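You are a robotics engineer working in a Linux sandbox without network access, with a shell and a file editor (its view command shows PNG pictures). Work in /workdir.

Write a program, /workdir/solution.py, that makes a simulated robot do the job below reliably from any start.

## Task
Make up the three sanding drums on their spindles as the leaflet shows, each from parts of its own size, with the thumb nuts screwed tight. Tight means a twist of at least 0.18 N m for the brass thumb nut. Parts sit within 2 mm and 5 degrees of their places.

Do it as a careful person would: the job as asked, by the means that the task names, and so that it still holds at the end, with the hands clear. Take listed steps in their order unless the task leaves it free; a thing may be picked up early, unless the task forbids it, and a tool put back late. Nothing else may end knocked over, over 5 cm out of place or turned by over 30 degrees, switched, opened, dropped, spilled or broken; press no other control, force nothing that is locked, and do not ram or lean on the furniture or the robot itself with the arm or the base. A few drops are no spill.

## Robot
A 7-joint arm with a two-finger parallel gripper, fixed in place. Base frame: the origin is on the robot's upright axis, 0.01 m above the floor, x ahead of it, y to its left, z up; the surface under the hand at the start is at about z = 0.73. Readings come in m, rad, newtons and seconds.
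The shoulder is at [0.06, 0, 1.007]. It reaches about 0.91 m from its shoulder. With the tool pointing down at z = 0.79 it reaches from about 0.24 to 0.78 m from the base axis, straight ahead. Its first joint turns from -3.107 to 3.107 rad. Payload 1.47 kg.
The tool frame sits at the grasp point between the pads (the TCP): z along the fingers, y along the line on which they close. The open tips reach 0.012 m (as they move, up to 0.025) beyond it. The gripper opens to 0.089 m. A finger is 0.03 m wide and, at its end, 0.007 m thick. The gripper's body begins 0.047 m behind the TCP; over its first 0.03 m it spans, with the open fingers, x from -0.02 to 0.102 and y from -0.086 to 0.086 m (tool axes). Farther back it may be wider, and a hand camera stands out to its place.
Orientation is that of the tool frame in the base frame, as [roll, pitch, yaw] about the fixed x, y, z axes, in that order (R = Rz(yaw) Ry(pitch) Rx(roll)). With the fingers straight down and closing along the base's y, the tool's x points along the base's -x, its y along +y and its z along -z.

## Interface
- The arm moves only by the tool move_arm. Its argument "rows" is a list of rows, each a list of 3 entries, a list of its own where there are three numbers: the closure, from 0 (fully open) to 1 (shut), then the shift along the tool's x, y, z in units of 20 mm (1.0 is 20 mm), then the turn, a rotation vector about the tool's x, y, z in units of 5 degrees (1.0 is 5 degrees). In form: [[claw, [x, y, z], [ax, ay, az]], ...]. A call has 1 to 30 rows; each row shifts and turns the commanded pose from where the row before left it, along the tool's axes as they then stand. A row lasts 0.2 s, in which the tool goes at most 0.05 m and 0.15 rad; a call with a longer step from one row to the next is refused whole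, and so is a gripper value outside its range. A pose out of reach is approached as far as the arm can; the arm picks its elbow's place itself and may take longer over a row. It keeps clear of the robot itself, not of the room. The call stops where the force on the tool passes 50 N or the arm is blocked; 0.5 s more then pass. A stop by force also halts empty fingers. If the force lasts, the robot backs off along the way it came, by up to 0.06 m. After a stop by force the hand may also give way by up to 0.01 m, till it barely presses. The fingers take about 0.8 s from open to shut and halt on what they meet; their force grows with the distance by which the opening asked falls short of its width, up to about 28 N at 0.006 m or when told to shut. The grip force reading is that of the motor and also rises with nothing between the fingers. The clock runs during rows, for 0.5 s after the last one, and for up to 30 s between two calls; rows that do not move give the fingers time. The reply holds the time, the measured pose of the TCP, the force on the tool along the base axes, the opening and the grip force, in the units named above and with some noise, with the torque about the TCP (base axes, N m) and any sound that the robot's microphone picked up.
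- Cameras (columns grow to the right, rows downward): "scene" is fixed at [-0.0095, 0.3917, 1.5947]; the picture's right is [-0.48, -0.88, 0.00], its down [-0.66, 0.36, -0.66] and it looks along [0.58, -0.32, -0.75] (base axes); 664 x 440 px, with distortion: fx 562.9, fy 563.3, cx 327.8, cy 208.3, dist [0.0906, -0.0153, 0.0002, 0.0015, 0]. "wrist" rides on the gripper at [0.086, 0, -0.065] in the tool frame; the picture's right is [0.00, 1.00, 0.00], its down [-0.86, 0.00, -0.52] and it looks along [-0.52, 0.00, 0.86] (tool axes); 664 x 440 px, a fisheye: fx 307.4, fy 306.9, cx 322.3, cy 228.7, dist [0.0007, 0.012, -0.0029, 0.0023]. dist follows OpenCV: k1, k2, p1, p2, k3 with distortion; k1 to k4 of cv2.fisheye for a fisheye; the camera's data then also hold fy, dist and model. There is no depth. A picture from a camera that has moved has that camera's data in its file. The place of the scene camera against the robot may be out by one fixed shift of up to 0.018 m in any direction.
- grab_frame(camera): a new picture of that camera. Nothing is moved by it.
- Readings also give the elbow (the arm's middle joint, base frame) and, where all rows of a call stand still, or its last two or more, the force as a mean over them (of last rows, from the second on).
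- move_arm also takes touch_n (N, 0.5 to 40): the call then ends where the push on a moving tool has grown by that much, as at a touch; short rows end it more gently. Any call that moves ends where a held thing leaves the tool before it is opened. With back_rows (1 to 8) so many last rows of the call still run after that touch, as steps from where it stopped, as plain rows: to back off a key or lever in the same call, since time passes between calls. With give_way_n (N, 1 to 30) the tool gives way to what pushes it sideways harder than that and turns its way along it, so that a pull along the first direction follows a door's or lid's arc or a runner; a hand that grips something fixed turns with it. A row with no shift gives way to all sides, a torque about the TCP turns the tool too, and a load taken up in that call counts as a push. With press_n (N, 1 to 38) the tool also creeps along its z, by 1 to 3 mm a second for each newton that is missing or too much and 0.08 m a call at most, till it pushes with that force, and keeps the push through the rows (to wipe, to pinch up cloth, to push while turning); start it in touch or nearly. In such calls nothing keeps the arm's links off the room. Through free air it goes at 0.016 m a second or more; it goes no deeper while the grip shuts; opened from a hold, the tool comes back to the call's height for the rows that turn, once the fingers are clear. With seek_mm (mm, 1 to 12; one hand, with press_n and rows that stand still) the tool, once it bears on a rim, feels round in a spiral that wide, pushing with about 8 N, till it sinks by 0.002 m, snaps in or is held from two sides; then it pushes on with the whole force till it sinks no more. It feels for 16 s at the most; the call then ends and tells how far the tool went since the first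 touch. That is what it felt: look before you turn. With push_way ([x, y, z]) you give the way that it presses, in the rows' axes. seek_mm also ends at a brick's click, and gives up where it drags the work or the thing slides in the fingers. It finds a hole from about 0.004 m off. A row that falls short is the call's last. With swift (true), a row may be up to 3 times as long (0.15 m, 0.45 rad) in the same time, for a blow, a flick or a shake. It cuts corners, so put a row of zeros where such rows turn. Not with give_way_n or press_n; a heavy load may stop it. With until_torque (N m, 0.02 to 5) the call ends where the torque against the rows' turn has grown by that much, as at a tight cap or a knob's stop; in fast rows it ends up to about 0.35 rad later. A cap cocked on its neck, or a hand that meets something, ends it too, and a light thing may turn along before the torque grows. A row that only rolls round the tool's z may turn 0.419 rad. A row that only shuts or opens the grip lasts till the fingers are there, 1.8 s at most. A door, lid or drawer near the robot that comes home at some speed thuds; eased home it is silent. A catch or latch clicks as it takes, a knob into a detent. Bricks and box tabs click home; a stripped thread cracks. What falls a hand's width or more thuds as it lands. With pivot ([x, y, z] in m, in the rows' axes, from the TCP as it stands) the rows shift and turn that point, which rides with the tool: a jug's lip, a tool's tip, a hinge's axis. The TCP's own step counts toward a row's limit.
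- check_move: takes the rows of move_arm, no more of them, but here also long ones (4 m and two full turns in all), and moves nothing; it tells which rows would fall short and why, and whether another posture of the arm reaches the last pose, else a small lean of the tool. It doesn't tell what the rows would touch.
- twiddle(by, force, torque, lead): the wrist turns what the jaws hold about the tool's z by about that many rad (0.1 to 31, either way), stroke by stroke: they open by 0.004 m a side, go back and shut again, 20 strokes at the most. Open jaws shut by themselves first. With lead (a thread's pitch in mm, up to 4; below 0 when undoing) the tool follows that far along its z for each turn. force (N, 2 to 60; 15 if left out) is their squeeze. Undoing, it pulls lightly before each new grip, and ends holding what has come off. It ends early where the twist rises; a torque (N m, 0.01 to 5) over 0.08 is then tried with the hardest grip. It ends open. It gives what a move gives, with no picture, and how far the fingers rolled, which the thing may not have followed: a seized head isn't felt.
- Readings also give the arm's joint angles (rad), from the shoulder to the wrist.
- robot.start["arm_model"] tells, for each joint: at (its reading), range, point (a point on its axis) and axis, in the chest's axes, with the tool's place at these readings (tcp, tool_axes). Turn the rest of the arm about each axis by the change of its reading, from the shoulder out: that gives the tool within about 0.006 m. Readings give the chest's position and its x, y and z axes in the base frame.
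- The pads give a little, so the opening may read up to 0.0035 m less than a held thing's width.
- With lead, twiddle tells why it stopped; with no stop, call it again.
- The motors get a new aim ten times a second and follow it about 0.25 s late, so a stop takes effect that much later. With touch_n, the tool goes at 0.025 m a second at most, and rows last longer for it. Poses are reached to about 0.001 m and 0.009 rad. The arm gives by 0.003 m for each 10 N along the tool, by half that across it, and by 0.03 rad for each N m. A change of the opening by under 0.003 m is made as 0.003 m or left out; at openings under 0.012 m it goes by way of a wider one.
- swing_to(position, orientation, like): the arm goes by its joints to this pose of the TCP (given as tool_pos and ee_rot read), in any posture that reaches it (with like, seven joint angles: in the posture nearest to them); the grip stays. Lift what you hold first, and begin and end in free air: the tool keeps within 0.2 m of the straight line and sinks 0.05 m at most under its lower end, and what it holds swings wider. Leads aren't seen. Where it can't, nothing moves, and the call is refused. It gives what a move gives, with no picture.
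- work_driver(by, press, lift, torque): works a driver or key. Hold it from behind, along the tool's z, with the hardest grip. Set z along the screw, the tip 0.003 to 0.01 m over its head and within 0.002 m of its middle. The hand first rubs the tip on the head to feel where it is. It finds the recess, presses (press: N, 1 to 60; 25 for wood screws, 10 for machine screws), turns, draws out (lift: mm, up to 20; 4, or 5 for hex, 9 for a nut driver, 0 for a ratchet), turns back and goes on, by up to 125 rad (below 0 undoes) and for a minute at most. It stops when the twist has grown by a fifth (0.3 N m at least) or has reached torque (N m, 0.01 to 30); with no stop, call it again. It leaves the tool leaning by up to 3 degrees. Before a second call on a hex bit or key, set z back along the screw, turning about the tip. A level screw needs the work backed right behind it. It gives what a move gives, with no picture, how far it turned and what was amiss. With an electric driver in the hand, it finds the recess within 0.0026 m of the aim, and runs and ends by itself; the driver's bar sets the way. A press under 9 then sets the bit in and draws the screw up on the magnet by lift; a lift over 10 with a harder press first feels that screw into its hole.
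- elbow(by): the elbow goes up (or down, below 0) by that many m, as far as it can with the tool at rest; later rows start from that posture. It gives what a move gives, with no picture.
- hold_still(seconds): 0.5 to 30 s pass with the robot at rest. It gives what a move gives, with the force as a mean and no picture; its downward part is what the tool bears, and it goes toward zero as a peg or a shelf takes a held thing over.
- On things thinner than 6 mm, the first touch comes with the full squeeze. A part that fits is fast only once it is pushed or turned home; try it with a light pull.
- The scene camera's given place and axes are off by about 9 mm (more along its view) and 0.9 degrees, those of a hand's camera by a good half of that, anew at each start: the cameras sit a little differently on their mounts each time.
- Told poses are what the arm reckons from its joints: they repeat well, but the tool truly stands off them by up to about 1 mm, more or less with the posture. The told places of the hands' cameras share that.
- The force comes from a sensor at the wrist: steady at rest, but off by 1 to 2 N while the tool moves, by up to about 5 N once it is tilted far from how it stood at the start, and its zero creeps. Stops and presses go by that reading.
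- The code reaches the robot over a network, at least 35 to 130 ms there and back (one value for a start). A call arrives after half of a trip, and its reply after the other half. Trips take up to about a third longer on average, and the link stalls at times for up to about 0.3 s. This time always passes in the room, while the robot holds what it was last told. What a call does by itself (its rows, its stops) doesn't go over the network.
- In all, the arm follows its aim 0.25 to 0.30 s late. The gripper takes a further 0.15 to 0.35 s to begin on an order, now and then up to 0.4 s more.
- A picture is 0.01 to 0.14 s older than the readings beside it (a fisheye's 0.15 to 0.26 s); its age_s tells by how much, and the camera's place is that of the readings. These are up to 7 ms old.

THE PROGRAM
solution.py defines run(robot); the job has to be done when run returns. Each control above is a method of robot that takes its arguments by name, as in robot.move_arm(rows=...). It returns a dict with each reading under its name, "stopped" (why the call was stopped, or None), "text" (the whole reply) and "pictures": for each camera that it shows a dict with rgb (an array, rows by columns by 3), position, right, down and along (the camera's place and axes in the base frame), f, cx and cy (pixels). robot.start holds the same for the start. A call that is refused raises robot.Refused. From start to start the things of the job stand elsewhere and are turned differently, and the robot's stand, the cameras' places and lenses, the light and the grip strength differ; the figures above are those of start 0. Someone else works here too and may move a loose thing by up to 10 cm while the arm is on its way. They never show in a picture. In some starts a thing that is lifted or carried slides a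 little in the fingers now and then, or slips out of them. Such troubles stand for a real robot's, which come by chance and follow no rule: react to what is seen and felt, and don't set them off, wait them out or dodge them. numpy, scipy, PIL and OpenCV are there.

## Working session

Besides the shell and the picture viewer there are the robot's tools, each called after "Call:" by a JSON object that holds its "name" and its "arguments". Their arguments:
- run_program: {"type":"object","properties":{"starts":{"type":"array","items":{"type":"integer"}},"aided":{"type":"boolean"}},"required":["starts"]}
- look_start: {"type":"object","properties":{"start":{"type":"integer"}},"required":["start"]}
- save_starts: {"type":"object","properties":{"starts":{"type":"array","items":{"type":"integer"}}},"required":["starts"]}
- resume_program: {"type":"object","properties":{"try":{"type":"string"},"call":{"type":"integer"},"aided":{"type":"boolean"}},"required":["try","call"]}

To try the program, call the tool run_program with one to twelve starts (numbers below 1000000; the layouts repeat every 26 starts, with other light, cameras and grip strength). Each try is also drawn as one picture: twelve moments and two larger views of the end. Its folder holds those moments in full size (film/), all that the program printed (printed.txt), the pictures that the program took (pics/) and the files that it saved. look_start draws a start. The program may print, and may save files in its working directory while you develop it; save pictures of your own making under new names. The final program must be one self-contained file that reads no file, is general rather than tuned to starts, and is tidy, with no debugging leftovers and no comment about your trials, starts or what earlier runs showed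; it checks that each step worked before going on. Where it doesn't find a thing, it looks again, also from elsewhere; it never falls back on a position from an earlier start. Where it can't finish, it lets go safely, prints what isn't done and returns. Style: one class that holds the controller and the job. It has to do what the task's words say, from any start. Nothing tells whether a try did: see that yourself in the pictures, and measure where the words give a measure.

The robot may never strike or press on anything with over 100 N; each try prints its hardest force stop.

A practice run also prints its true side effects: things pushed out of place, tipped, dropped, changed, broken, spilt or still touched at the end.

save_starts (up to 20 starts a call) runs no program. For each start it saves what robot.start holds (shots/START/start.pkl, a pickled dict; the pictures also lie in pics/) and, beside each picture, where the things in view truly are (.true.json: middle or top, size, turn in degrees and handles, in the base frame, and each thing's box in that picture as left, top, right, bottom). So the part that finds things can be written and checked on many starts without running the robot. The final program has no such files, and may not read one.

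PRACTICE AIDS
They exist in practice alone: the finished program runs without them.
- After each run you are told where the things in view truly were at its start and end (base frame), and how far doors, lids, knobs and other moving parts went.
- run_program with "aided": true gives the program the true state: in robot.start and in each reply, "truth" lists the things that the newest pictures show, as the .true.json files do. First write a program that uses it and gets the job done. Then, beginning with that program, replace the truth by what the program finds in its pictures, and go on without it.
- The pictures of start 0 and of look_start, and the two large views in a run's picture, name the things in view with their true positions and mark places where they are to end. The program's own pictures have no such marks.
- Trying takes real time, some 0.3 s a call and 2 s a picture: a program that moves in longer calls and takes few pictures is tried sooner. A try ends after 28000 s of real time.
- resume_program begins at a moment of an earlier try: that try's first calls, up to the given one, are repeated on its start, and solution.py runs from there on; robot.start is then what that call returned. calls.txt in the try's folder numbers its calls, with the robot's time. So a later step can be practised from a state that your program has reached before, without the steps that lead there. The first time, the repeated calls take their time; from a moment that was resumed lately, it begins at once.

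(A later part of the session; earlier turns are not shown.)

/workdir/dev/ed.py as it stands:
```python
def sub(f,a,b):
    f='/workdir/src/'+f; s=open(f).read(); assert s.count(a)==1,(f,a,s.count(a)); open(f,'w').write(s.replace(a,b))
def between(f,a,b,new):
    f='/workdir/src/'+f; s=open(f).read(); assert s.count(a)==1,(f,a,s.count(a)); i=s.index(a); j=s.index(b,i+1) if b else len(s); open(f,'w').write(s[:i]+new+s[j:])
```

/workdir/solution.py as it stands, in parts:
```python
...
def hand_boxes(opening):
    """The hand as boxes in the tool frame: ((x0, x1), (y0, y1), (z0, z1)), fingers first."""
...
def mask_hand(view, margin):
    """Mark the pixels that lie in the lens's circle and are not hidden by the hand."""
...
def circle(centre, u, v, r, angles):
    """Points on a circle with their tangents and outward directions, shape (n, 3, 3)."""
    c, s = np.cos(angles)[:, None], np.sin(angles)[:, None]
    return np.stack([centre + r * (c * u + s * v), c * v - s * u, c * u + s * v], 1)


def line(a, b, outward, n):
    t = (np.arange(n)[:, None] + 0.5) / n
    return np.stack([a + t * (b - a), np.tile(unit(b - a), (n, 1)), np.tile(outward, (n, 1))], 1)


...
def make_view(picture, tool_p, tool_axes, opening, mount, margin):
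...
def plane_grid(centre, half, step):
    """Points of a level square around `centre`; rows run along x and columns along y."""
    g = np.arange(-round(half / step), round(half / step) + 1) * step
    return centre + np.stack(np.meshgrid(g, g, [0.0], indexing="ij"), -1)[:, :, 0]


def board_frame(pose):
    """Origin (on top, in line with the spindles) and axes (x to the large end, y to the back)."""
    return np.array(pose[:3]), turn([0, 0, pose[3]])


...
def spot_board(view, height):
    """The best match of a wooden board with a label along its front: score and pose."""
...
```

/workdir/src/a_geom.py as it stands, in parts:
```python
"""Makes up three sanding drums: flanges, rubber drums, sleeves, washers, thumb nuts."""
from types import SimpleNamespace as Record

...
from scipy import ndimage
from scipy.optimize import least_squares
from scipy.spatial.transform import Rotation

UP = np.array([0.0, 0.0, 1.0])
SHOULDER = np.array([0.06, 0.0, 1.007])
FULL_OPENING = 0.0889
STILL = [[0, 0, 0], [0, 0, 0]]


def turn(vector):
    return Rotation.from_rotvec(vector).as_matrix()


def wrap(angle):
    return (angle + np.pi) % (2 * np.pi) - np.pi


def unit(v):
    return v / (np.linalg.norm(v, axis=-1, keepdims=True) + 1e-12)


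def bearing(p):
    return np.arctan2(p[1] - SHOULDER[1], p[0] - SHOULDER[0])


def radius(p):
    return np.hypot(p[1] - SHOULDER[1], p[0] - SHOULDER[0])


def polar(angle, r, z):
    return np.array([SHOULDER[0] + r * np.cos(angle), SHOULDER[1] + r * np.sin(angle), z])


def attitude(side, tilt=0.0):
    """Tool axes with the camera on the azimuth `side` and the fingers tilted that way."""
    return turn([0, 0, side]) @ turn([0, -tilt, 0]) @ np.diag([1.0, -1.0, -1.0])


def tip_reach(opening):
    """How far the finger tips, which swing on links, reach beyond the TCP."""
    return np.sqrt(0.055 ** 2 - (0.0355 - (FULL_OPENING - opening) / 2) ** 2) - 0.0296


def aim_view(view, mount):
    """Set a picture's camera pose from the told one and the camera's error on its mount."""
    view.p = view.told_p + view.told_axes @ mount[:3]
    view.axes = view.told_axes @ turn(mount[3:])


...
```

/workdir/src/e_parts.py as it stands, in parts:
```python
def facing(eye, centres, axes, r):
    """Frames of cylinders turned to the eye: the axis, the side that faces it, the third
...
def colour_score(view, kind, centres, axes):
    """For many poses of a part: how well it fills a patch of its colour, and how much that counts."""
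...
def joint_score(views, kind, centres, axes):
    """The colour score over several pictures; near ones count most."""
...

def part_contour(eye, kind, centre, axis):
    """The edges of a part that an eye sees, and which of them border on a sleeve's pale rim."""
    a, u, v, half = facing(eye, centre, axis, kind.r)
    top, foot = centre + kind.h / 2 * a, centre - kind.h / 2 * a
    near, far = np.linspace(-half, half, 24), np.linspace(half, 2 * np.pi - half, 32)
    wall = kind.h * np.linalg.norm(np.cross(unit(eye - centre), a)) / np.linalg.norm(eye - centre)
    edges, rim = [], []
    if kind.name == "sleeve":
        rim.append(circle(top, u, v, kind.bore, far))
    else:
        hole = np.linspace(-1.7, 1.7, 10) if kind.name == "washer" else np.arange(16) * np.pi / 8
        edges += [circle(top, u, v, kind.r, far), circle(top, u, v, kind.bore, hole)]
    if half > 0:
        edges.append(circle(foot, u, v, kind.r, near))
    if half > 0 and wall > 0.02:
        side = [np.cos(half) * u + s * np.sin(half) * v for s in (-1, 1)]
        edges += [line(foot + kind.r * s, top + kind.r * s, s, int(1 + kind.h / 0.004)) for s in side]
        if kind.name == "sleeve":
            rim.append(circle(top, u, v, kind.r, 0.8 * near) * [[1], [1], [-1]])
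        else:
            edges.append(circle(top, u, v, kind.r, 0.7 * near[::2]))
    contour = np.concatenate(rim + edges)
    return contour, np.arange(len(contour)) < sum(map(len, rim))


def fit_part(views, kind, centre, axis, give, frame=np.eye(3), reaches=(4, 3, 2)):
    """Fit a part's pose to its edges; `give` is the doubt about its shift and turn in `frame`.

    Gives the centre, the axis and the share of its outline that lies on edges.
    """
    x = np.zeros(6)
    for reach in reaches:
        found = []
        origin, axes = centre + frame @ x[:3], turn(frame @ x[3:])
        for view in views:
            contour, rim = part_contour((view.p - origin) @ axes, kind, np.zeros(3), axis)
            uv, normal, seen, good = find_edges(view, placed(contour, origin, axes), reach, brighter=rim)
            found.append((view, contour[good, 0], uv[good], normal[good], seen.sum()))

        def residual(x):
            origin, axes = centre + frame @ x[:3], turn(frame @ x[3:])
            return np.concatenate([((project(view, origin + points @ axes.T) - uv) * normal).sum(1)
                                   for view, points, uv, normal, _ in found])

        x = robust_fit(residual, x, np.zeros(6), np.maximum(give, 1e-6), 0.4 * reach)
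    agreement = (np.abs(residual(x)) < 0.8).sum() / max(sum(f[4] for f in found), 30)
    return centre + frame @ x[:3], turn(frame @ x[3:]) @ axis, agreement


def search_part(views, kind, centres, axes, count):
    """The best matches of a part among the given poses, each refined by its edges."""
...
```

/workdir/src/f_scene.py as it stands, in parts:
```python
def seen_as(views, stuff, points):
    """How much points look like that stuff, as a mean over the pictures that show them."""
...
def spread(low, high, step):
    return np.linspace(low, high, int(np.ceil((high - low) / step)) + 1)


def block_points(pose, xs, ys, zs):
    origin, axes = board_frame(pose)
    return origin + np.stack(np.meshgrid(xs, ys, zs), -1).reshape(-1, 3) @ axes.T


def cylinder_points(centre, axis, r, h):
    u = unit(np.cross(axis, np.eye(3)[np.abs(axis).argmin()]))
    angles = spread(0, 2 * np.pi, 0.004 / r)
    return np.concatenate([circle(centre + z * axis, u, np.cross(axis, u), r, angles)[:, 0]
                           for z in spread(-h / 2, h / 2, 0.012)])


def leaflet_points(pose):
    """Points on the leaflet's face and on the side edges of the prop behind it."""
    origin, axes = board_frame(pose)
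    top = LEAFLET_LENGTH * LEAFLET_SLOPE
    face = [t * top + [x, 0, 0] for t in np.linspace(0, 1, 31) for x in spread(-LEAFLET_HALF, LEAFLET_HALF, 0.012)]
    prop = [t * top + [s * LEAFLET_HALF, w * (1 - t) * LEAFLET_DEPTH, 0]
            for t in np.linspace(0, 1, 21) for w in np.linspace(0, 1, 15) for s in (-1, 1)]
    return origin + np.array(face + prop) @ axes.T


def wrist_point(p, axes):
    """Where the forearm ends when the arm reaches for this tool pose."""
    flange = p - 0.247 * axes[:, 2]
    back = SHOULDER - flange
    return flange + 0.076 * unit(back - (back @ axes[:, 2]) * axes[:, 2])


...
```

```bash
cd /workdir && cat > src/a_geom2.py <<'EOF'


# The things of the job (m). The board's x runs from the small spindle to the large one, its y to the back.
BOARD_HALF, BOARD_MIDDLE, BOARD_HEIGHT = (0.1439, 0.0507), -0.0068, 0.022
SPINDLE_X, SPINDLE_RADIUS, SPINDLE_HEIGHT = (-0.095, -0.005, 0.090), 0.004, 0.0746
RAIL_HALF, RAIL_FOOT, RIDGE_HALF, RAIL_HEIGHT = (0.095, 0.015), 0.004, 0.005, 0.014
LEAFLET_HALF, LEAFLET_LENGTH, LEAFLET_DEPTH = 0.21, 0.297, 0.193
LEAFLET_SLOPE = np.array([0.0, 0.45, 0.893])
THREAD_PITCH_MM, THREAD_LENGTH = 1.25, 0.0075
TWIST_ASKED, TWIST_ENOUGH = 0.27, 0.22


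def kinds(name, stuffs, radii, h, seat, bores=(0.0049,) * 3, bevel=0.0, collar=0.0):
    """The three sizes of a part: a bored cylinder whose underside ends `seat` above the board."""
    return [Record(name=name, size=size, spindle=x, stuff=stuff, r=r, h=h, seat=seat,
                   bore=bore, bevel=bevel, collar=collar)
            for size, x, stuff, r, bore in zip(("small", "medium", "large"), SPINDLE_X, stuffs, radii, bores)]


STEPS = (kinds("flange", ["green"] * 3, (0.0156, 0.0221, 0.0286), 0.009, 0.0)
         + kinds("drum", ["rubber"] * 3, (0.0127, 0.0190, 0.0254), 0.046, 0.009, (0.0043,) * 3, bevel=0.0013)
         + kinds("sleeve", ("yellow", "red", "blue"), (0.0149, 0.0212, 0.0276), 0.045, 0.009,
                 (0.0133, 0.0196, 0.0260))
         + kinds("washer", ["steel"] * 3, (0.0103, 0.0166, 0.0230), 0.003, 0.055)
         + kinds("nut", ["yellow"] * 3, [0.0126] * 3, 0.0103, 0.058, collar=0.0047))
EOF
python3 - <<'EOF'
exec(open('/workdir/dev/ed.py').read())
between('e_parts.py','def part_contour(','def fit_part(','''def part_contour(eye, kind, centre, axis):
    """The edges of a part that an eye sees, and which of them border on a sleeve's pale rim."""
    a, u, v, half = facing(eye, centre, axis, kind.r)
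    top, foot = (centre + s * (kind.h / 2 - kind.bevel) * a for s in (1, -1))
    near, far = np.linspace(-half, half, 24), np.linspace(half, 2 * np.pi - half, 32)
    wall = kind.h * np.linalg.norm(np.cross(unit(eye - centre), a)) / np.linalg.norm(eye - centre)
    thin = kind.name == "washer"
    edges, rim = [], []
    if kind.name == "sleeve":
        rim.append(circle(top, u, v, kind.bore, far))
    else:
        hole = np.linspace(-1.7, 1.7, 10) if thin else np.arange(16) * np.pi / 8
        edges += [circle(top, u, v, kind.r, far), circle(top, u, v, kind.bore, hole)]
    if half > 0:
        edges.append(circle(top if thin else foot, u, v, kind.r, near))
    if half > 0 and wall > 0.02 and not thin:
        side = [np.cos(half) * u + s * np.sin(half) * v for s in (-1, 1)]
        edges += [line(foot + kind.r * s, top + kind.r * s, s, int(1 + kind.h / 0.004)) for s in side]
        if kind.name == "sleeve":
            rim.append(circle(top, u, v, kind.r - 0.0003, 0.8 * near) * [[1], [1], [-1]])
        else:
            edges.append(circle(top, u, v, kind.r, 0.7 * near[::2]))
    contour = np.concatenate(rim + edges)
    return contour, np.arange(len(contour)) < sum(map(len, rim))


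''')
between('f_scene.py','def wrist_point(','','''def board_points(pose):
    origin, axes = board_frame(pose)
    xs, ys = (spread(-half, half, 0.006) for half in BOARD_HALF)
    spindles = [cylinder_points(origin + x * axes[:, 0] + SPINDLE_HEIGHT / 2 * UP, UP, SPINDLE_RADIUS, SPINDLE_HEIGHT)
                for x in SPINDLE_X]
    return np.concatenate([block_points(pose, xs, ys + BOARD_MIDDLE, [0.0])] + spindles)


def rail_points(pose):
    xs = spread(-RAIL_HALF[0], RAIL_HALF[0], 0.004)
    return np.concatenate([block_points(pose, xs, spread(-half, half, 0.005), [z])
                           for half, z in ((RAIL_HALF[1], RAIL_FOOT), (RIDGE_HALF, RAIL_HEIGHT))])


def level_gap(points, others):
    """For each point, how far the nearest of the others is in plan view."""
    return cKDTree(others[:, :2]).query(points[..., :2])[0]


def clutter_points(views, board, known):
    """Points for whatever is neither bare table nor known; big things at the back count as tall."""
    step = 0.006
    origin, axes = board_frame(board)
    local = plane_grid(-BOARD_HEIGHT * UP, 0.66, step)[:, 50:-45]
    grid = origin + local @ axes.T
    strange = seen_as(views, "table", grid) < 0.6
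    for points in known:
        strange &= level_gap(grid, points) > 0.018 + 0.6 * min(points[:, 2].max() - grid[0, 0, 2], 0.05)
    depth = ndimage.distance_transform_edt(ndimage.binary_closing(np.pad(strange, 4, "edge"), iterations=3))[4:-4, 4:-4]
    grid[..., 2] += 0.018 + np.clip(2 * step * (depth - 2), 0, 0.2) * (local[..., 1] > 0.1)
    return grid[strange & (depth < 20)]


def wrist_point(p, axes):
    """Where the forearm ends when the arm reaches for this tool pose."""
    flange = p - 0.247 * axes[:, 2]
    back = SHOULDER - flange
    return flange + 0.076 * unit(back - (back @ axes[:, 2]) * axes[:, 2])


def stretch(p, axes):
    return np.linalg.norm(wrist_point(p, axes) - SHOULDER)


def in_reach(p, axes):
    return 0.22 < stretch(p, axes) < 0.638 and radius(wrist_point(p, axes)) > 0.17


def above(p, axes, z):
    """The place at height z over p, drawn in as far as the arm's reach needs."""
    for r in radius(p) - np.arange(0, 0.1, 0.003):
        if stretch(polar(bearing(p), r, z), axes) < 0.638:
            break
    return polar(bearing(p), r, z)


def clearance(points, p, axes, opening):
    """The least gap between points and the hand or forearm; the body counts as 4 mm bigger."""
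    local = (points - p) @ axes
    local = local[(np.abs(local[:, :2]).max(1) < 0.13) & (local[:, 2] < 0.045)]
    boxes = hand_boxes(opening)
    beyond = np.abs(local[:, None] - boxes.mean(2)) - np.ptp(boxes, axis=2) / 2
    gaps = np.linalg.norm(np.maximum(beyond, 0), axis=2) + np.minimum(beyond.max(2), 0)
    gaps[:, 10:] -= 0.004
    wrist = wrist_point(p, axes)
    forearm = wrist + np.outer([0, 0.06, 0.12], unit(SHOULDER - wrist))
    return min(gaps.min(initial=0.02), np.linalg.norm(points[:, None] - forearm, axis=2).min(initial=1) - 0.06)


def way_down(points, p, axes, opening, z, least):
    """The clearance of the hand on its way down from height z; gives up once it is below `least`."""
    top, gap = above(p, axes, z), 1.0
    inward = [polar(bearing(top), radius(top) - back, z) for back in (0.04, 0.08, 0.12) if radius(top) - back > 0.6]
    for place in [p + t * (top - p) for t in (0, 0.25, 0.5, 0.75, 1)] + inward:
        gap = min(gap, clearance(points, place, axes, opening))
        if gap < least:
            break
    return gap


def grasp_place(part, side, tilt, floor):
    """The TCP that has the part's middle just inside the pads and the tips off the floor."""
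    axes, reach = attitude(side, tilt), tip_reach(2 * part.kind.r)
    corner = axes @ [-0.015 * np.sign(tilt), 0, reach]
    drop = corner - (reach - min(0.0035 + part.kind.collar / 4, part.kind.h - 0.0005)) * axes[:, 2]
    room = max(part.centre[2] - floor - min(0.0016, part.kind.h / 6), 0)
    return part.centre + drop * min(1, room / -drop[2]) - corner


def grasp_choices(part):
    """Groups of (side, tilt, lean), the handiest first; tilting on by `lean` stands the part up."""
    slant = np.arccos(np.clip(part.axis[2], -1, 1))
    tilts = np.radians([0, 15, 25, 35, 43, 50, 57])
    all_round = bearing(part.centre) + np.radians(np.arange(-150, 151, 10))
    if slant < 0.05:
        return [[(side, tilt, 0.0) for side in all_round] for tilt in tilts]
    if slant > np.pi - 0.05:
        ways = [(side, np.pi / 2) for side in all_round]
    else:
        side = np.arctan2(part.axis[1], part.axis[0])
        ways = [(side, slant), (side + np.pi, -slant)] + [(side + np.pi, np.pi - slant)] * (not part.kind.collar)
    tilts = sorted([*tilts, *np.radians([-15, -28])], key=abs)
    righting = [[(side, tilt, lean) for side, lean in ways if -0.5 < tilt + lean < 1.12] for tilt in tilts]
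    return righting + [[(side, tilt, 0.0) for side, _ in ways] for tilt in tilts]


def plan_grasp(part, points, floor, z):
    """The handiest grasp that keeps clear of the points, else the one with the most room."""
    points = points[(points[:, 2] > floor + 0.001) & (np.linalg.norm(points - part.centre, axis=1) < 0.45)]
    best = None
    for choices in grasp_choices(part):
        for margin, offset in ((0.008, 0), (0.004, 0), (0.004, 0.007), (0.004, -0.007)):
            for side, tilt, lean in choices:
                swivel = abs(wrap(side - bearing(part.centre)))
                p = grasp_place(part, side, tilt, floor) + offset * attitude(side)[:, 0]
                axes, opening = attitude(side, tilt), 2 * (part.kind.r + margin)
                if swivel > 2.7 or not in_reach(p, axes) or offset and tilt and part.kind.h < 0.02:
                    continue
                least = best.merit + 0.001 * swivel if best else -1
                gap = way_down(points, p, axes, opening, z, least)
                if gap > least:
                    best = Record(p=p, axes=axes, opening=opening, tilt=tilt + lean, gap=gap, merit=gap - 0.001 * swivel,
                                  square=not (tilt or offset) and part.axis[2] > 0.998)
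            if best and best.gap > 0.003:
                return best
    return best


def arc(start, end):
    """Poses from one to another that swing round the shoulder and keep the wrist in its range."""
    a, b = (np.array([bearing(p), radius(p), p[2], wrap(np.arctan2(axes[0, 1], -axes[1, 1]) - bearing(p)),
                      np.arctan2(axes[2, 0], -axes[2, 2])]) for p, axes in (start, end))
    d = b - a
    length = np.linalg.norm([d[0] * max(a[1], b[1]), d[1], d[2]])
    n = int(max(length / 0.028, np.hypot(d[0] + d[3], d[4]) / 0.085)) + 1
    return [(polar(*q[:3]), attitude(q[0] + q[3], q[4]))
            for q in a + d * (0.5 - 0.5 * np.cos(np.pi * np.arange(1, n + 1) / n))[:, None]]
''')
sub('a_geom.py','from scipy.optimize import least_squares\n','from scipy.spatial import cKDTree\n')
sub('a_geom.py','from types import','import re\nfrom types import')
EOF
cat > src/g_job.py <<'EOF'


class DrumJob:
    """The controller of the arm and the job that it does."""

    def __init__(self, robot):
        self.robot = robot
        self.claw = 0.0
        self.mount = np.zeros(6)
        self.lens = self.board = self.table = self.cruise = self.fixtures = self.rail = None
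        self.loose, self.fitted = [], []
        self.held = None
        self.read(robot.start)

    # Moving

    def read(self, reply):
        self.p = np.array(reply["tool_pos"], float)
        self.axes = Rotation.from_euler("xyz", reply["ee_rot"]).as_matrix()
        self.opening = reply["opening"]
        return reply

    def follow(self, poses, **options):
        """Move through the poses; tells whether the arm got to the last one without a stop."""
        rows, p, axes = [], self.p, self.axes
        for next_p, next_axes in poses:
            swivel = Rotation.from_matrix(axes.T @ next_axes).as_rotvec(degrees=True)
            rows.append([self.claw, (axes.T @ (next_p - p) / 0.02).tolist(), (swivel / 5).tolist()])
            p, axes = next_p, next_axes
        rows += [[self.claw] + STILL] * 2
        for k in range(0, len(rows), 30):
            if self.read(self.robot.move_arm(rows=rows[k:k + 30], **options))["stopped"]:
                return False
        return True

    def slide(self, p, axes=None, step=0.02, **options):
        """Move in a straight line."""
        swivel = np.zeros(3) if axes is None else Rotation.from_matrix(axes @ self.axes.T).as_rotvec()
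        n = max(round(np.linalg.norm(p - self.p) / step), int(np.linalg.norm(swivel) / 0.12) + 1)
        return self.follow([(self.p + (p - self.p) * t, turn(swivel * t) @ self.axes)
                            for t in np.arange(1, n + 1) / n], **options)

    def lower(self, p, axes, stages=(0.004, 0.0)):
        """Go down in stages that each mend the last one's error; ends at a touch."""
        return all(self.slide(p + rest * UP, axes, step=0.005, touch_n=5) for rest in stages)

    def rise(self):
        if self.p[2] < self.cruise - 0.005:
            top = above(self.p, self.axes, self.cruise)
            self.slide(self.p + min(0.012, top[2] - self.p[2]) * UP, step=0.006)
            self.slide(top)

    def travel(self, p, axes, lane=1.0):
        """Swing over to a pose, no farther out than `lane` on the way."""
        stops = [(self.p, self.axes)]
        if abs(bearing(p) - bearing(self.p)) > 0.02 or np.trace(axes.T @ self.axes) < 2.99:
            stops += [(polar(bearing(q), lane, q[2]), a) for q, a in (stops[0], (p, axes)) if radius(q) > lane]
        stops.append((p, axes))
        return self.follow([pose for leg in zip(stops, stops[1:]) for pose in arc(*leg)])

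    def go_over(self, p, axes, behind=0.09):
        """Rise and go to the cruising height over a pose, keeping in front of the leaflet."""
        self.rise()
        return self.travel(above(p, axes, self.cruise), axes, radius(self.board) + behind)

    def grip(self, opening):
        self.claw = float(np.clip(1 - opening / FULL_OPENING, 0, 1))
        self.read(self.robot.move_arm(rows=[[self.claw] + STILL] * 2))

    def release(self):
        self.grip(2 * self.held.part.kind.r + 0.012)
        self.held = None

    # Looking

    def look(self):
        self.read(self.robot.hold_still(seconds=0.5))
        picture = self.robot.grab_frame(camera="wrist")["pictures"]["wrist"]
        view = make_view(picture, self.p, self.axes, self.opening, self.mount, 20)
        if self.lens:
            self.correct(view)
        return view

    def correct(self, view):
        """Give a picture the calibrated camera pose and the tool pose that goes with it."""
        view.tool_axes = view.told_axes @ self.lens.axes.T
        view.tool_p = view.told_p - view.tool_axes @ self.lens.p
        aim_view(view, self.mount)
        mask_hand(view, 1)

    def look_from(self, angle, r, z=1.05):
        lane = 1.0 if self.board is None or self.p[2] > 1.0 else radius(self.board) + 0.14
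        self.travel(polar(angle, r, z), attitude(angle, 0.35), lane)
        return self.look()

    def find_board(self):
        angle = bearing(self.p)
        self.read(self.robot.swing_to(
            position=polar(angle, 0.45, 1.12).tolist(),
            orientation=Rotation.from_matrix(attitude(angle, 0.35)).as_euler("xyz").tolist(),
            like=[float(angle), -0.3, 0.0, 2.0, 0.0, 1.0, 0.0]))
        for angle in (-0.15, -0.85, 0.55, -1.5, 1.2):
            score, pose = spot_board(self.look_from(angle, 0.5, 1.12), 0.762)
            if score > 0.55 and radius(pose) < 0.72:
                view = self.look_from(bearing(pose), radius(pose))
                score, pose = spot_board(view, 0.762)
                if score > 0.65:
                    return view, pose
        raise RuntimeError("the board with the spindles was not found")

    def survey(self, middle):
        return [self.look_from(middle + angle, r) for angle, r in (
            (-0.25, 0.42), (-0.75, 0.42), (-0.62, 0.66), (-0.32, 0.66), (0.0, 0.64),
            (0.32, 0.66), (0.62, 0.66), (0.75, 0.42), (0.25, 0.42))]

    def look_around(self, place):
        """Four pictures from close by."""
        far = np.clip(radius(place) + 0.02, 0.44, min(0.70, radius(self.board) + 0.13))
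        return [self.look_from(bearing(place) + aside / far, far - back, self.table + 0.2)
                for aside, back in ((-0.08, 0.14), (-0.08, 0.0), (0.08, 0.0), (0.08, 0.14))]

    def map_bench(self):
        """Find the board, calibrate the hand's camera on it, and find all that stands around it."""
        view, pose = self.find_board()
        views = [view] + self.survey(bearing(pose))
        for side in (-2.6, -1.6, -0.8, 0.0, 0.8, 1.6, 2.6):
            self.travel(pose[:3] + 0.135 * UP, attitude(bearing(pose) + side))
            views.append(self.look())
        self.board, self.mount, agreement = calibrate(views, pose)
        self.lens = Record(
            p=np.mean([(v.told_p - v.tool_p) @ v.tool_axes for v in views], 0),
            axes=Rotation.from_matrix([v.tool_axes.T @ v.told_axes for v in views]).mean().as_matrix())
        for view in views:
            self.correct(view)
        self.table = self.board[2] - BOARD_HEIGHT
        self.cruise = self.table + 0.16
        self.rail, leaflet = (find(views, np.append(self.on_board(0, y, -BOARD_HEIGHT), self.board[3]))[0]
                              for find, y in ((find_rail, 0.10), (find_leaflet, 0.19)))
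        for kind in STEPS:
            level = RAIL_HEIGHT if kind.name == "washer" else 0.0
            matches = self.candidates(views, kind, self.board[:3], 0.56, [(level, False)])
            self.loose.append(matches[0] if matches else Record(kind=kind, centre=self.board[:3], axis=UP, score=0))
        known = [board_points(self.board), rail_points(self.rail), leaflet_points(leaflet)]
        clutter = clutter_points(views, self.board, known + [part_points(part) for part in self.loose])
        self.fixtures = np.concatenate(known + [clutter])

    def on_board(self, x, y, z):
        origin, axes = board_frame(self.board)
        return origin + axes @ [x, y, z]

    def from_board(self, p):
        origin, axes = board_frame(self.board)
        return (p - origin) @ axes

    def floor_at(self, p):
        x, y, _ = self.from_board(p)
        return self.table + BOARD_HEIGHT * (abs(x) < BOARD_HALF[0] and abs(y - BOARD_MIDDLE) < BOARD_HALF[1])

    def seat_of(self, kind):
        return self.on_board(kind.spindle, 0, kind.seat + kind.collar + kind.h / 2)

    def obstacles(self, part):
        return np.concatenate([self.fixtures] + [part_points(other) for other in self.loose + self.fitted
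                                                 if other is not part and other.score > SURE])

    def candidates(self, views, kind, middle, half, postures):
        """Matches for a kind of part, best first, that are not some other known part."""
        grid = plane_grid(middle, half, 0.004).reshape(-1, 3)
        grid = grid[np.abs(self.from_board(grid)[:, 1]) < 0.38]
        matches = []
        for level, lying in postures:
            grid[:, 2] = self.table + level + (kind.r if lying else kind.collar + kind.h / 2)
            matches += search_part(views, kind, grid, LEVEL_AXES if lying else UP[None], 5)
        others = [other for other in self.loose + self.fitted
                  if other.kind is not kind and other.kind.stuff == kind.stuff and other.score > SURE]
        return sorted((m for m in matches if all(np.linalg.norm(m.centre - o.centre) > o.kind.r for o in others)),
                      key=lambda m: -m.score)

    def search(self, part):
        """Find a part that is not where it was thought to be: first close by, then all over the bench."""
        kind = part.kind
        postures = [(level, lying) for level in (0.0, RAIL_HEIGHT, BOARD_HEIGHT)
                    for lying in ((False, True) if kind.h > 0.01 else (False,))]
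        self.rise()
        self.grip(FULL_OPENING)
        places = [part.centre]
        for sweep in (0.0, 0.12, None):
            for place in places:
                views = self.look_around(place)
                for match in self.candidates(views, kind, place, 0.2, postures)[:3]:
                    settle(views, match)
                    if match.score > SURE:
                        vars(part).update(vars(match))
                        return
            if sweep is not None:
                views = self.survey(bearing(self.board) + sweep)
                places = [m.centre for m in self.candidates(views, kind, self.board[:3], 0.6, postures)[:3]]
        raise RuntimeError(f"the {kind.size} {kind.name} was not found")

    def confirm(self, view, part):
        """Whether a picture shows the part close to where it should be; if so, refines its place."""
        centre, axis, edges = fit_part([view], part.kind, part.centre, part.axis,
                                       np.array([0.003, 0.003, 0, 0, 0, 0.1]), reaches=(6, 4, 3, 2))
        there = edges > 0.4 and colour_score(view, part.kind, centre[None], axis[None])[0][0] > 0.15
        if there:
            part.centre, part.axis = centre, axis
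        return there

    def missing_near(self, view, part):
        """The loose parts around this one that the picture should show and does not."""
        missing = []
        for other in self.loose:
            if other is not part and np.linalg.norm(other.centre - part.centre) < 0.2:
                score, weight = colour_score(view, other.kind, other.centre[None], other.axis[None])
                if weight[0] > 0.9 and score[0] < 0.08 and other.kind.name != "washer":
                    missing.append(other)
        return missing

    # Handling

    def pick(self, part, grasp):
        """Take a part up; where that fails, the hand is left empty and the part to be looked for."""
        kind, planned = part.kind, part.centre
        self.go_over(grasp.p, grasp.axes)
        self.grip(grasp.opening)
        view = self.look()
        lost = self.missing_near(view, part) + [part] * (not self.confirm(view, part))
        for other in lost:
            other.score = 0
        if lost:
            return False
        clear = part_points(part)[:, 2].max() - part.centre[2] + 0.018
        if (self.lower(grasp.p + part.centre - planned, grasp.axes, [clear]) and self.confirm(self.look(), part)):
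            target = grasp.p + part.centre - planned
            self.lower(target, grasp.axes, (0.007, 0.0035, 0.0))
            if np.linalg.norm(self.p - target) < 0.0025:
                self.grip(2 * kind.r - (0.005 if kind.name == "sleeve" else 0.008))
                view = self.look()
                self.held = Record(part=part)
                if self.holding() and self.confirm(view, part):
                    self.held.centre = (part.centre - view.tool_p) @ view.tool_axes * [1, 0, 1]
                    self.held.axis = part.axis @ view.tool_axes
                    self.rise()
                    if self.holding():
                        return True
                self.release()
        part.score = 0
        return False

    def holding(self):
        return -0.0036 < self.opening - 2 * self.held.part.kind.r < 0.002

    def free_spot(self, tilt):
        """A hand pose that stands the held part on bare table, where the upright hand can take it."""
        part, points = self.held.part, self.obstacles(self.held.part)
        spots = block_points(self.board, spread(-0.36, 0.36, 0.015), spread(-0.21, 0.09, 0.015), [-BOARD_HEIGHT])
        room = level_gap(spots, points) - max(part.kind.r, part.kind.h / 2)
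        merit = np.minimum(room, 0.045) - 0.05 * np.linalg.norm(spots - self.p, axis=1)
        for spot in spots[[k for k in np.argsort(-merit) if room[k] > 0.015 and 0.36 < radius(spots[k]) < 0.66]]:
            for swivel in (0.0, 0.4, -0.4, 0.8, -0.8):
                axes = attitude(bearing(spot) + swivel, tilt)
                rest = Record(kind=part.kind, centre=axes @ self.held.centre, axis=axes @ self.held.axis)
                lowest = min(part_points(rest)[:, 2].min() - part.kind.collar * max(rest.axis[2], 0),
                             -tip_reach(self.opening) * np.cos(tilt) - 0.015 * abs(np.sin(tilt)))
                p = spot - rest.centre * [1, 1, 0] - lowest * UP
                if in_reach(p, axes) and stretch(p, axes) > 0.3 and way_down(
                        points, p, axes, self.opening + 0.014, self.cruise, 0.01) > 0.01:
                    return p, axes
        raise RuntimeError("there is no free place to set a part down")

    def set_down(self, tilt):
        part = self.held.part
        p, axes = self.free_spot(tilt)
        if self.go_over(p, axes) and self.lower(p, axes, [0.01]):
            self.slide(p - 0.008 * UP, axes, step=0.0022, touch_n=3)
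        part.centre, axis = self.p + self.axes @ self.held.centre, self.axes @ self.held.axis
        if self.holding() and (axis[2] > 0.9 or axis[2] < -0.9 and not part.kind.collar):
            part.centre[2], part.axis = self.table + part.kind.collar + part.kind.h / 2, UP
        else:
            part.score = 0
        self.release()

    def fetch(self, part):
        """Tells whether the part is now held square in the upright hand; else it is a step nearer to that."""
        for other in [part] + self.loose:
            if other.score <= SURE:
                self.search(other)
        grasp = plan_grasp(part, self.obstacles(part), self.floor_at(part.centre), self.cruise)
        if not grasp or grasp.gap < -0.002:
            raise RuntimeError(f"the hand cannot get at the {part.kind.size} {part.kind.name}")
        if self.pick(part, grasp) and not grasp.square:
            self.set_down(grasp.tilt)
        return self.held is not None

    def thread_on(self, part):
        """Carry the held part to its spindle and lower it there; tells whether it went all the way."""
        kind, axes = part.kind, attitude(self.board[3] + 0.75 * np.pi)
        x, y, _ = self.from_board(self.p)
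        tip = self.on_board(kind.spindle, 0, SPINDLE_HEIGHT + kind.collar + kind.h / 2) - axes @ self.held.centre
        end = tip + (kind.seat + THREAD_LENGTH * (kind.name == "nut") - SPINDLE_HEIGHT) * UP
        if not (self.go_over(tip, axes, 0.09 if y > 0.04 and abs(x) < 0.2 else -0.11)
                and self.lower(tip, axes, (0.014, 0.010))):
            return False
        self.look()
        if self.lower(tip, axes, (0.006, 0.003)):
            self.slide(end - 0.003 * UP, axes, step=0.0022, touch_n=4)
        if self.holding() and self.p[2] > end[2] + 0.003:
            self.read(self.robot.move_arm(rows=[[self.claw] + STILL] * 10, press_n=8, seek_mm=3))
            self.slide(np.append(self.p[:2], end[2] - 0.003), axes, step=0.0022, touch_n=6)
        return self.holding() and self.p[2] < end[2] + 0.003

    def tighten(self, kind):
        """Run the nut down its thread until the twist is reached twice in a row."""
        place = self.on_board(kind.spindle, 0, kind.seat + 0.007 + tip_reach(2 * kind.r))
        proofs = 0
        for _ in range(12):
            axes = attitude(np.arctan2(self.axes[1, 0], self.axes[0, 0]))
            self.lower(place, axes, (0.007, 0.0035, 0.0))
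            why = self.read(self.robot.twiddle(by=6 if proofs else 19, force=30, torque=TWIST_ASKED,
                                               lead=THREAD_PITCH_MM))["stopped"] or ""
            felt = re.search(r"about ([\d.]+) N m", why)
            proofs += bool("torque asked for" in why or felt and float(felt[1]) >= TWIST_ENOUGH)
            if proofs == 2:
                return True
        return False

    def seated(self, kind):
        """Whether a picture from over the spindle shows the part at its place."""
        seat, axes = self.seat_of(kind), attitude(self.board[3] + 0.75 * np.pi)
        self.go_over(seat, axes)
        part = Record(kind=kind, centre=seat, axis=UP)
        return self.confirm(self.look(), part) and np.linalg.norm(part.centre - seat) < 0.002

    def fit(self, part):
        """Bring one part to its place, starting over from wherever a failed attempt leaves it."""
        kind = part.kind
        for _ in range(12):
            if not self.fetch(part):
                continue
            if self.thread_on(part):
                self.release()
                if kind.name == "nut" and not self.tighten(kind):
                    break
            elif self.holding():
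                self.set_down(0.0)
                continue
            else:
                self.release()
            part.centre, part.score = self.p, 0
            if self.seated(kind):
                self.loose = [other for other in self.loose if other is not part]
                self.fitted.append(Record(kind=kind, centre=self.seat_of(kind), axis=UP, score=2))
                return
        raise RuntimeError(f"the {kind.size} {kind.name} could not be fitted")

    def run(self):
        try:
            self.map_bench()
            for part in list(self.loose):
                self.fit(part)
        except (RuntimeError, self.robot.Refused) as trouble:
            left = ", ".join(f"{kind.size} {kind.name}" for kind in STEPS[len(self.fitted):])
            print(f"Stopped: {trouble}. Not done: {left}.")
        if self.cruise:
            self.rise()


def run(robot):
    DrumJob(robot).run()
EOF
cat >> src/e_parts.py <<'EOF'


def settle(views, match):
    """Refine a match in all its freedoms, for a part that may lean on something."""
    centre, axis, edges = fit_part(views, match.kind, match.centre, match.axis,
                                   np.array([0.004] * 3 + [0.3] * 3), reaches=(6, 4, 3, 2))
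    if edges > match.edges + 0.08:
        colour = joint_score(views, match.kind, centre[None], axis[None])[0]
        vars(match).update(centre=centre, axis=axis, edges=edges, score=edges + colour)
    if match.axis[2] < 0:
        match.axis = -match.axis
EOF
python3 - <<'EOF'
exec(open('/workdir/dev/ed.py').read())
sub('f_scene.py','def leaflet_points(','''def part_points(part):
    return cylinder_points(part.centre, part.axis, part.kind.r, part.kind.h)


def leaflet_points(''')
sub('a_geom.py','STILL = [[0, 0, 0], [0, 0, 0]]\n','''STILL = [[0, 0, 0], [0, 0, 0]]
LEVEL_AXES = np.array([[np.cos(a), np.sin(a), 0.0] for a in np.arange(12) * np.pi / 12])
SURE = 0.85  # the score of edges plus colour from which a match is believed
''')
EOF
cat > dev/spy.py <<'EOF'


# ---- development only ----
import pickle, time, sys
np.set_printoptions(precision=4,suppress=True,linewidth=220)
LOG=[]; EVENTS=[]
def _nm(k): return k.size[0].upper()+k.name
def _mm(v): return np.round(np.asarray(v)*1000,1)
def note(*a):
    s=' '.join(str(x) for x in a); EVENTS.append(s); print('!!',s)
class Tap:
    def __init__(s,r): s.r=r; s.n=0; s.truth=None; s.start=r.start; s.Refused=r.Refused; s.hook=None
    def __getattr__(s,name):
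        f=getattr(s.r,name)
        def g(**k):
            s.n+=1; o=f(**k)
            if name=='grab_frame': s.truth=o.get('truth')
            elif name!='check_move': s.last=o
            if name=='twiddle': print('   twiddle',s.n,o['fingers rolled'],o['strokes'],o['stopped'])
            elif o.get('stopped'):
                print('   stop',s.n,name,o['stopped'],o['tool_pos'],o['force'],o['opening'])
                if 'touch' not in o['stopped']: EVENTS.append(f"{s.n} {o['stopped'][:60]}")
            for l in o['text'].split('\n'):
                if l.startswith(('sound','heard','seek','felt')): note(s.n,l)
            return o
        return g
_fit_part=fit_part; _plan=plan_grasp; _cal=calibrate
def calibrate(v,p):
    o=_cal(v,p); print('calibrate',o); return o
def plan_grasp(part,*a):
    t=time.process_time(); g=_plan(part,*a)
    if g: print(' plan',_nm(part.kind),part.centre,part.axis,'r %.3f side %.0f tilt %.0f->%.0f gap %.1f margin %.0f square %s stretch %.3f cpu %.1f'%(radius(part.centre),np.degrees(wrap(np.arctan2(g.axes[0,1],-g.axes[1,1])-bearing(part.centre))),np.degrees(np.arctan2(g.axes[2,0],-g.axes[2,2])),np.degrees(g.tilt),g.gap*1000,(g.opening/2-part.kind.r)*1000,g.square,stretch(g.p,g.axes),time.process_time()-t))
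    if not g or g.gap<0.003: note('tight',_nm(part.kind),g and round(g.gap*1000,1))
    return g
class Spy(DrumJob):
    def true_of(s,kind,near):
        T=[t for t in s.robot.truth or [] if (kind.name if kind.name!='drum' else 'rubber') in t['name'] and (kind.name=='nut' or kind.size in t['name'])]
        return min(T,key=lambda t:np.linalg.norm(t['centre']-near)) if T else None
    def look(s):
        v=DrumJob.look(s); v.index=len(LOG); v.call=s.robot.n; v.truth=s.robot.truth; v.tag=sys._getframe(1).f_code.co_name; v.asks=[]
        v.held=None
        if s.held and hasattr(s.held,'centre'):
            h=s.held; v.held=(h.part.kind,h.centre.copy(),h.axis.copy()); c=v.tool_p+v.tool_axes@h.centre; t=s.true_of(h.part.kind,c)
            if t:
                d=(t['centre']-c)@v.tool_axes; print('  in hand: true-believed',_mm(d),t['tilt'],'view',v.index)
                if np.linalg.norm(d)>0.002 or t['tilt']>1: note('slipped',_nm(h.part.kind),_mm(d),t['tilt'],'view',v.index)
        d={k:x for k,x in vars(v).items() if k not in('tone','light','maps','clear','rgb')}; d['png']=cv2.imencode('.png',v.rgb)[1]
        LOG.append(d); return v
    def confirm(s,view,part,*a,**k):
        c0,a0=part.centre.copy(),part.axis.copy(); who=sys._getframe(1).f_code.co_name
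        c,ax,e=_fit_part([view],part.kind,c0,a0,np.array([0.003,0.003,0,0,0,0.1]),reaches=(6,4,3,2)); col=colour_score(view,part.kind,c[None],ax[None])
        ok=DrumJob.confirm(s,view,part,*a,**k); t=s.true_of(part.kind,c); view.asks.append((who,part.kind,c0,a0,ok))
        print('  confirm',who,_nm(part.kind),'view',view.index,'call',view.call,ok,'edges %.2f colour %.2f'%(e,col[0][0]),'shift',_mm(c-c0)[:2],'err',t and _mm(c-t['centre']),'open',s.opening)
        if not ok: note('unconfirmed',who,_nm(part.kind),'view',view.index,'e %.2f c %.2f'%(e,col[0][0]),t and _mm(c-t['centre']))
        return ok
    def map_bench(s):
        DrumJob.map_bench(s)
        print('rail',s.from_board(s.rail[:3]),s.rail[3]-s.board[3],'points',len(s.fixtures),'cpu',time.process_time())
        for m in s.loose:
            print(_nm(m.kind),m.centre,'%.2f %.2f'%(getattr(m,'edges',0),m.score))
            if m.score<1.05: note('weak',_nm(m.kind),round(m.score,2))
        s.first=[Record(**vars(m)) for m in s.loose]
    def search(s,part,*a):
        c0=part.centre.copy(); n=len(LOG); note('search',_nm(part.kind),'call',s.robot.n,'view',n)
        o=DrumJob.search(s,part,*a); t=s.true_of(part.kind,part.centre)
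        note('found',_nm(part.kind),'moved',np.round(_mm(part.centre-c0)),'axis',part.axis.round(2),'score %.2f'%part.score,'err',t and (_mm(part.centre-t['centre']),t['tilt'])); return o
    def thread_on(s,part):
        o=DrumJob.thread_on(s,part); print('  thread_on',_nm(part.kind),o,'call',s.robot.n,_mm(s.p+s.axes@s.held.centre-s.seat_of(part.kind)),s.robot.last['gripper_force'])
        if not o: note('not threaded',_nm(part.kind),'call',s.robot.n)
        return o
    def pick(s,part,g):
        o=DrumJob.pick(s,part,g); print('  pick',_nm(part.kind),o,'call',s.robot.n,s.robot.last['joint angles'])
        if not o: note('pick failed',_nm(part.kind),'call',s.robot.n)
        return o
def run(robot):
    j=Spy(Tap(robot))
    try: j.run()
    finally:
        pickle.dump(({k:v for k,v in vars(j).items() if k!='robot'},LOG),open('log.pkl','wb'))
        print(' '*2000); print('\n'.join(EVENTS)[-1500:]); print('fitted',len(j.fitted),'cpu %.0f'%time.process_time())
EOF
cat src/*.py dev/spy.py > solution.py; python3 -c "import solution"; df -h /workdir | tail -1; du -sh runs
```

```text
/dev/vda        252G  1.7G   80G   3% /
257M	runs
```

Call:
{"name": "run_program", "arguments": {"starts": [10,12], "aided": true}}

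```text
start 10: the program ran to its end; ended at 1108 s after 534 calls; force stops 0; side effects: none; picture: runs/011_start10/film.png
truly, at the start (base frame, m): small flange middle [0.735, -0.002, 0.74], turned -161.0 degrees; small rubber drum middle [0.614, 0.186, 0.759], turned -62.0 degrees; small sanding sleeve middle [0.694, -0.159, 0.758], turned 129.0 degrees; small washer middle [0.7, -0.006, 0.751], turned -83.0 degrees; medium flange middle [0.548, 0.247, 0.74], turned 102.0 degrees; medium rubber drum middle [0.376, 0.172, 0.759], turned 90.0 degrees; medium sanding sleeve middle [0.874, -0.268, 0.758], turned -14.0 degrees; medium washer middle [0.708, -0.071, 0.751], turned -83.0 degrees; large flange middle [0.635, 0.357, 0.74], turned -74.0 degrees; large rubber drum middle [0.775, 0.283, 0.759], turned 148.0 degrees; large sanding sleeve middle [0.702, -0.252, 0.758], turned 112.0 degrees; large washer middle [0.692, 0.063, 0.751], turned -83.0 degrees; brass thumb nut middle [0.422, -0.111, 0.743], turned -3.0 degrees; brass thumb nut middle [0.481, -0.064, 0.743], turned 73.0 degrees; brass thumb nut middle [0.486, -0.154, 0.743], turned 135.0 degrees; steel spacer middle [0.475, 0.421, 0.743], turned -83.0 degrees
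truly, at the end (base frame, m): small flange middle [0.59, 0.082, 0.762], turned -109.0 degrees; small rubber drum middle [0.614, 0.186, 0.759], turned -62.0 degrees; small sanding sleeve middle [0.694, -0.159, 0.758], turned 129.0 degrees; small washer middle [0.7, -0.006, 0.751], turned -83.0 degrees; medium flange middle [0.6, -0.007, 0.762], turned 136.0 degrees; medium rubber drum middle [0.376, 0.172, 0.759], turned 90.0 degrees; medium sanding sleeve middle [0.874, -0.268, 0.758], turned -14.0 degrees; medium washer middle [0.708, -0.071, 0.751], turned -83.0 degrees; large flange middle [0.596, -0.24, 0.74], turned -169.0 degrees; large rubber drum middle [0.775, 0.283, 0.759], turned 148.0 degrees; large sanding sleeve middle [0.702, -0.252, 0.758], turned 112.0 degrees; large washer middle [0.692, 0.063, 0.751], turned -83.0 degrees; brass thumb nut middle [0.422, -0.111, 0.743], turned -3.0 degrees; brass thumb nut middle [0.481, -0.064, 0.743], turned 73.0 degrees; brass thumb nut middle [0.486, -0.154, 0.743], turned 135.0 degrees; sanding drum leaflet middle [0.885, -0.003, 0.869], turned -81.0 degrees
                                                                                                                                                                                                                                                                                                                                                                                                                                                                                                                                                                                                                                                                                                                                                                                                                                                                                                                                                                                                                      
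ed by as much a
not threaded Lflange call 368
373 stopped in row 7: the force on the tool changed by as much a
400 stopped in row 6: the force on the tool changed by as much a
401 stopped in row 10: it sank and bears again, or is held from 
402 stopped in row 2: the force on the tool changed by as much a
not threaded Lflange call 402
407 stopped in row 7: the force on the tool changed by as much a
434 stopped in row 6: the force on the tool changed by as much a
435 stopped in row 10: it sank and bears again, or is held from 
436 stopped in row 3: the force on the tool changed by as much a
not threaded Lflange call 436
441 stopped in row 7: the force on the tool changed by as much a
468 stopped in row 5: the force on the tool changed by as much a
469 stopped in row 10: it sank and bears again, or is held from 
470 stopped in row 3: the force on the tool changed by as much a
not threaded Lflange call 470
475 stopped in row 7: the force on the tool changed by as much a
unconfirmed pick Lflange view 72 e 0.02 c 0.00 [-50.4  55.1   0.7]
pick failed Lflange call 485
search Lflange call 485 view 73
found Lflange moved [ 50. -54.  -0.] axis [-0.  0.  1.] score 1.71 err (array([-0.7,  0.2,  0.7]), 0)
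524 stopped in row 6: the force on the tool changed by as much a
525 stopped in row 10: it sank and bears again, or is held from 
526 stopped in row 3: the force on the tool changed by as much a
not threaded Lflange call 526
531 stopped in row 8: the force on the tool changed by as much a
fitted 2 cpu 16

start 12: the program ran to its end; ended at 1082 s after 515 calls; force stops 0; side effects: none; picture: runs/011_start12/film.png
truly, at the start (base frame, m): small flange middle [0.378, -0.045, 0.75], turned -124.0 degrees; small rubber drum middle [0.72, 0.082, 0.769], turned 43.0 degrees; small sanding sleeve middle [0.511, -0.536, 0.768], turned 147.0 degrees; small washer middle [0.661, -0.232, 0.761], turned -98.0 degrees; medium flange middle [0.416, -0.119, 0.75], turned 139.0 degrees; medium rubber drum middle [0.612, 0.018, 0.769], turned 165.0 degrees; medium sanding sleeve middle [0.481, -0.217, 0.768], turned -16.0 degrees; medium washer middle [0.652, -0.277, 0.761], turned -101.0 degrees; large flange middle [0.482, 0.187, 0.75], turned 171.0 degrees; large rubber drum middle [0.849, 0.018, 0.769], turned 26.0 degrees; large sanding sleeve middle [0.393, -0.506, 0.768], turned 22.0 degrees; large washer middle [0.677, -0.144, 0.761], turned -101.0 degrees; brass thumb nut middle [0.501, -0.411, 0.753], turned 136.0 degrees; brass thumb nut middle [0.613, -0.635, 0.753], turned -25.0 degrees; brass thumb nut middle [0.612, -0.359, 0.753], turned 86.0 degrees
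truly, at the end (base frame, m): small flange middle [0.585, -0.096, 0.772], turned -80.0 degrees; small rubber drum middle [0.72, 0.082, 0.769], turned 43.0 degrees; small sanding sleeve middle [0.511, -0.536, 0.768], turned 147.0 degrees; small washer middle [0.661, -0.232, 0.761], turned -98.0 degrees; medium flange middle [0.567, -0.184, 0.772], turned -170.0 degrees; medium rubber drum middle [0.612, 0.018, 0.769], turned 165.0 degrees; medium sanding sleeve middle [0.481, -0.217, 0.768], turned -16.0 degrees; medium washer middle [0.652, -0.277, 0.761], turned -101.0 degrees; large flange middle [0.409, -0.296, 0.75], turned -99.0 degrees; large sanding sleeve middle [0.393, -0.506, 0.768], turned 22.0 degrees; large washer middle [0.677, -0.144, 0.761], turned -101.0 degrees; brass thumb nut middle [0.501, -0.411, 0.753], turned 136.0 degrees; brass thumb nut middle [0.613, -0.635, 0.753], turned -25.0 degrees; brass thumb nut middle [0.612, -0.359, 0.753], turned 86.0 degrees; sanding drum leaflet middle [0.822, -0.258, 0.878], turned -103.0 degrees
                                                                                                                                                                                                                                                                                                                                                                                                                                                                                                                                                                                                                                                                                                                                                                                                                                                                                                                                                                                                                      
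changed by as much a
not threaded Lflange call 337
342 stopped in row 7: the force on the tool changed by as much a
369 stopped in row 6: the force on the tool changed by as much a
371 stopped in row 3: the force on the tool changed by as much a
not threaded Lflange call 371
376 stopped in row 6: the force on the tool changed by as much a
403 stopped in row 6: the force on the tool changed by as much a
404 stopped in row 10: it sank and bears again, or is held from 
405 stopped in row 3: the force on the tool changed by as much a
not threaded Lflange call 405
410 stopped in row 8: the force on the tool changed by as much a
437 stopped in row 7: the force on the tool changed by as much a
438 stopped in row 10: it sank and bears again, or is held from 
439 stopped in row 3: the force on the tool changed by as much a
not threaded Lflange call 439
444 stopped in row 7: the force on the tool changed by as much a
471 stopped in row 6: the force on the tool changed by as much a
472 stopped in row 10: it sank and bears again, or is held from 
473 stopped in row 3: the force on the tool changed by as much a
not threaded Lflange call 473
478 stopped in row 8: the force on the tool changed by as much a
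505 stopped in row 6: the force on the tool changed by as much a
506 stopped in row 10: it sank and bears again, or is held from 
507 stopped in row 3: the force on the tool changed by as much a
not threaded Lflange call 507
512 stopped in row 8: the force on the tool changed by as much a
fitted 2 cpu 15
```

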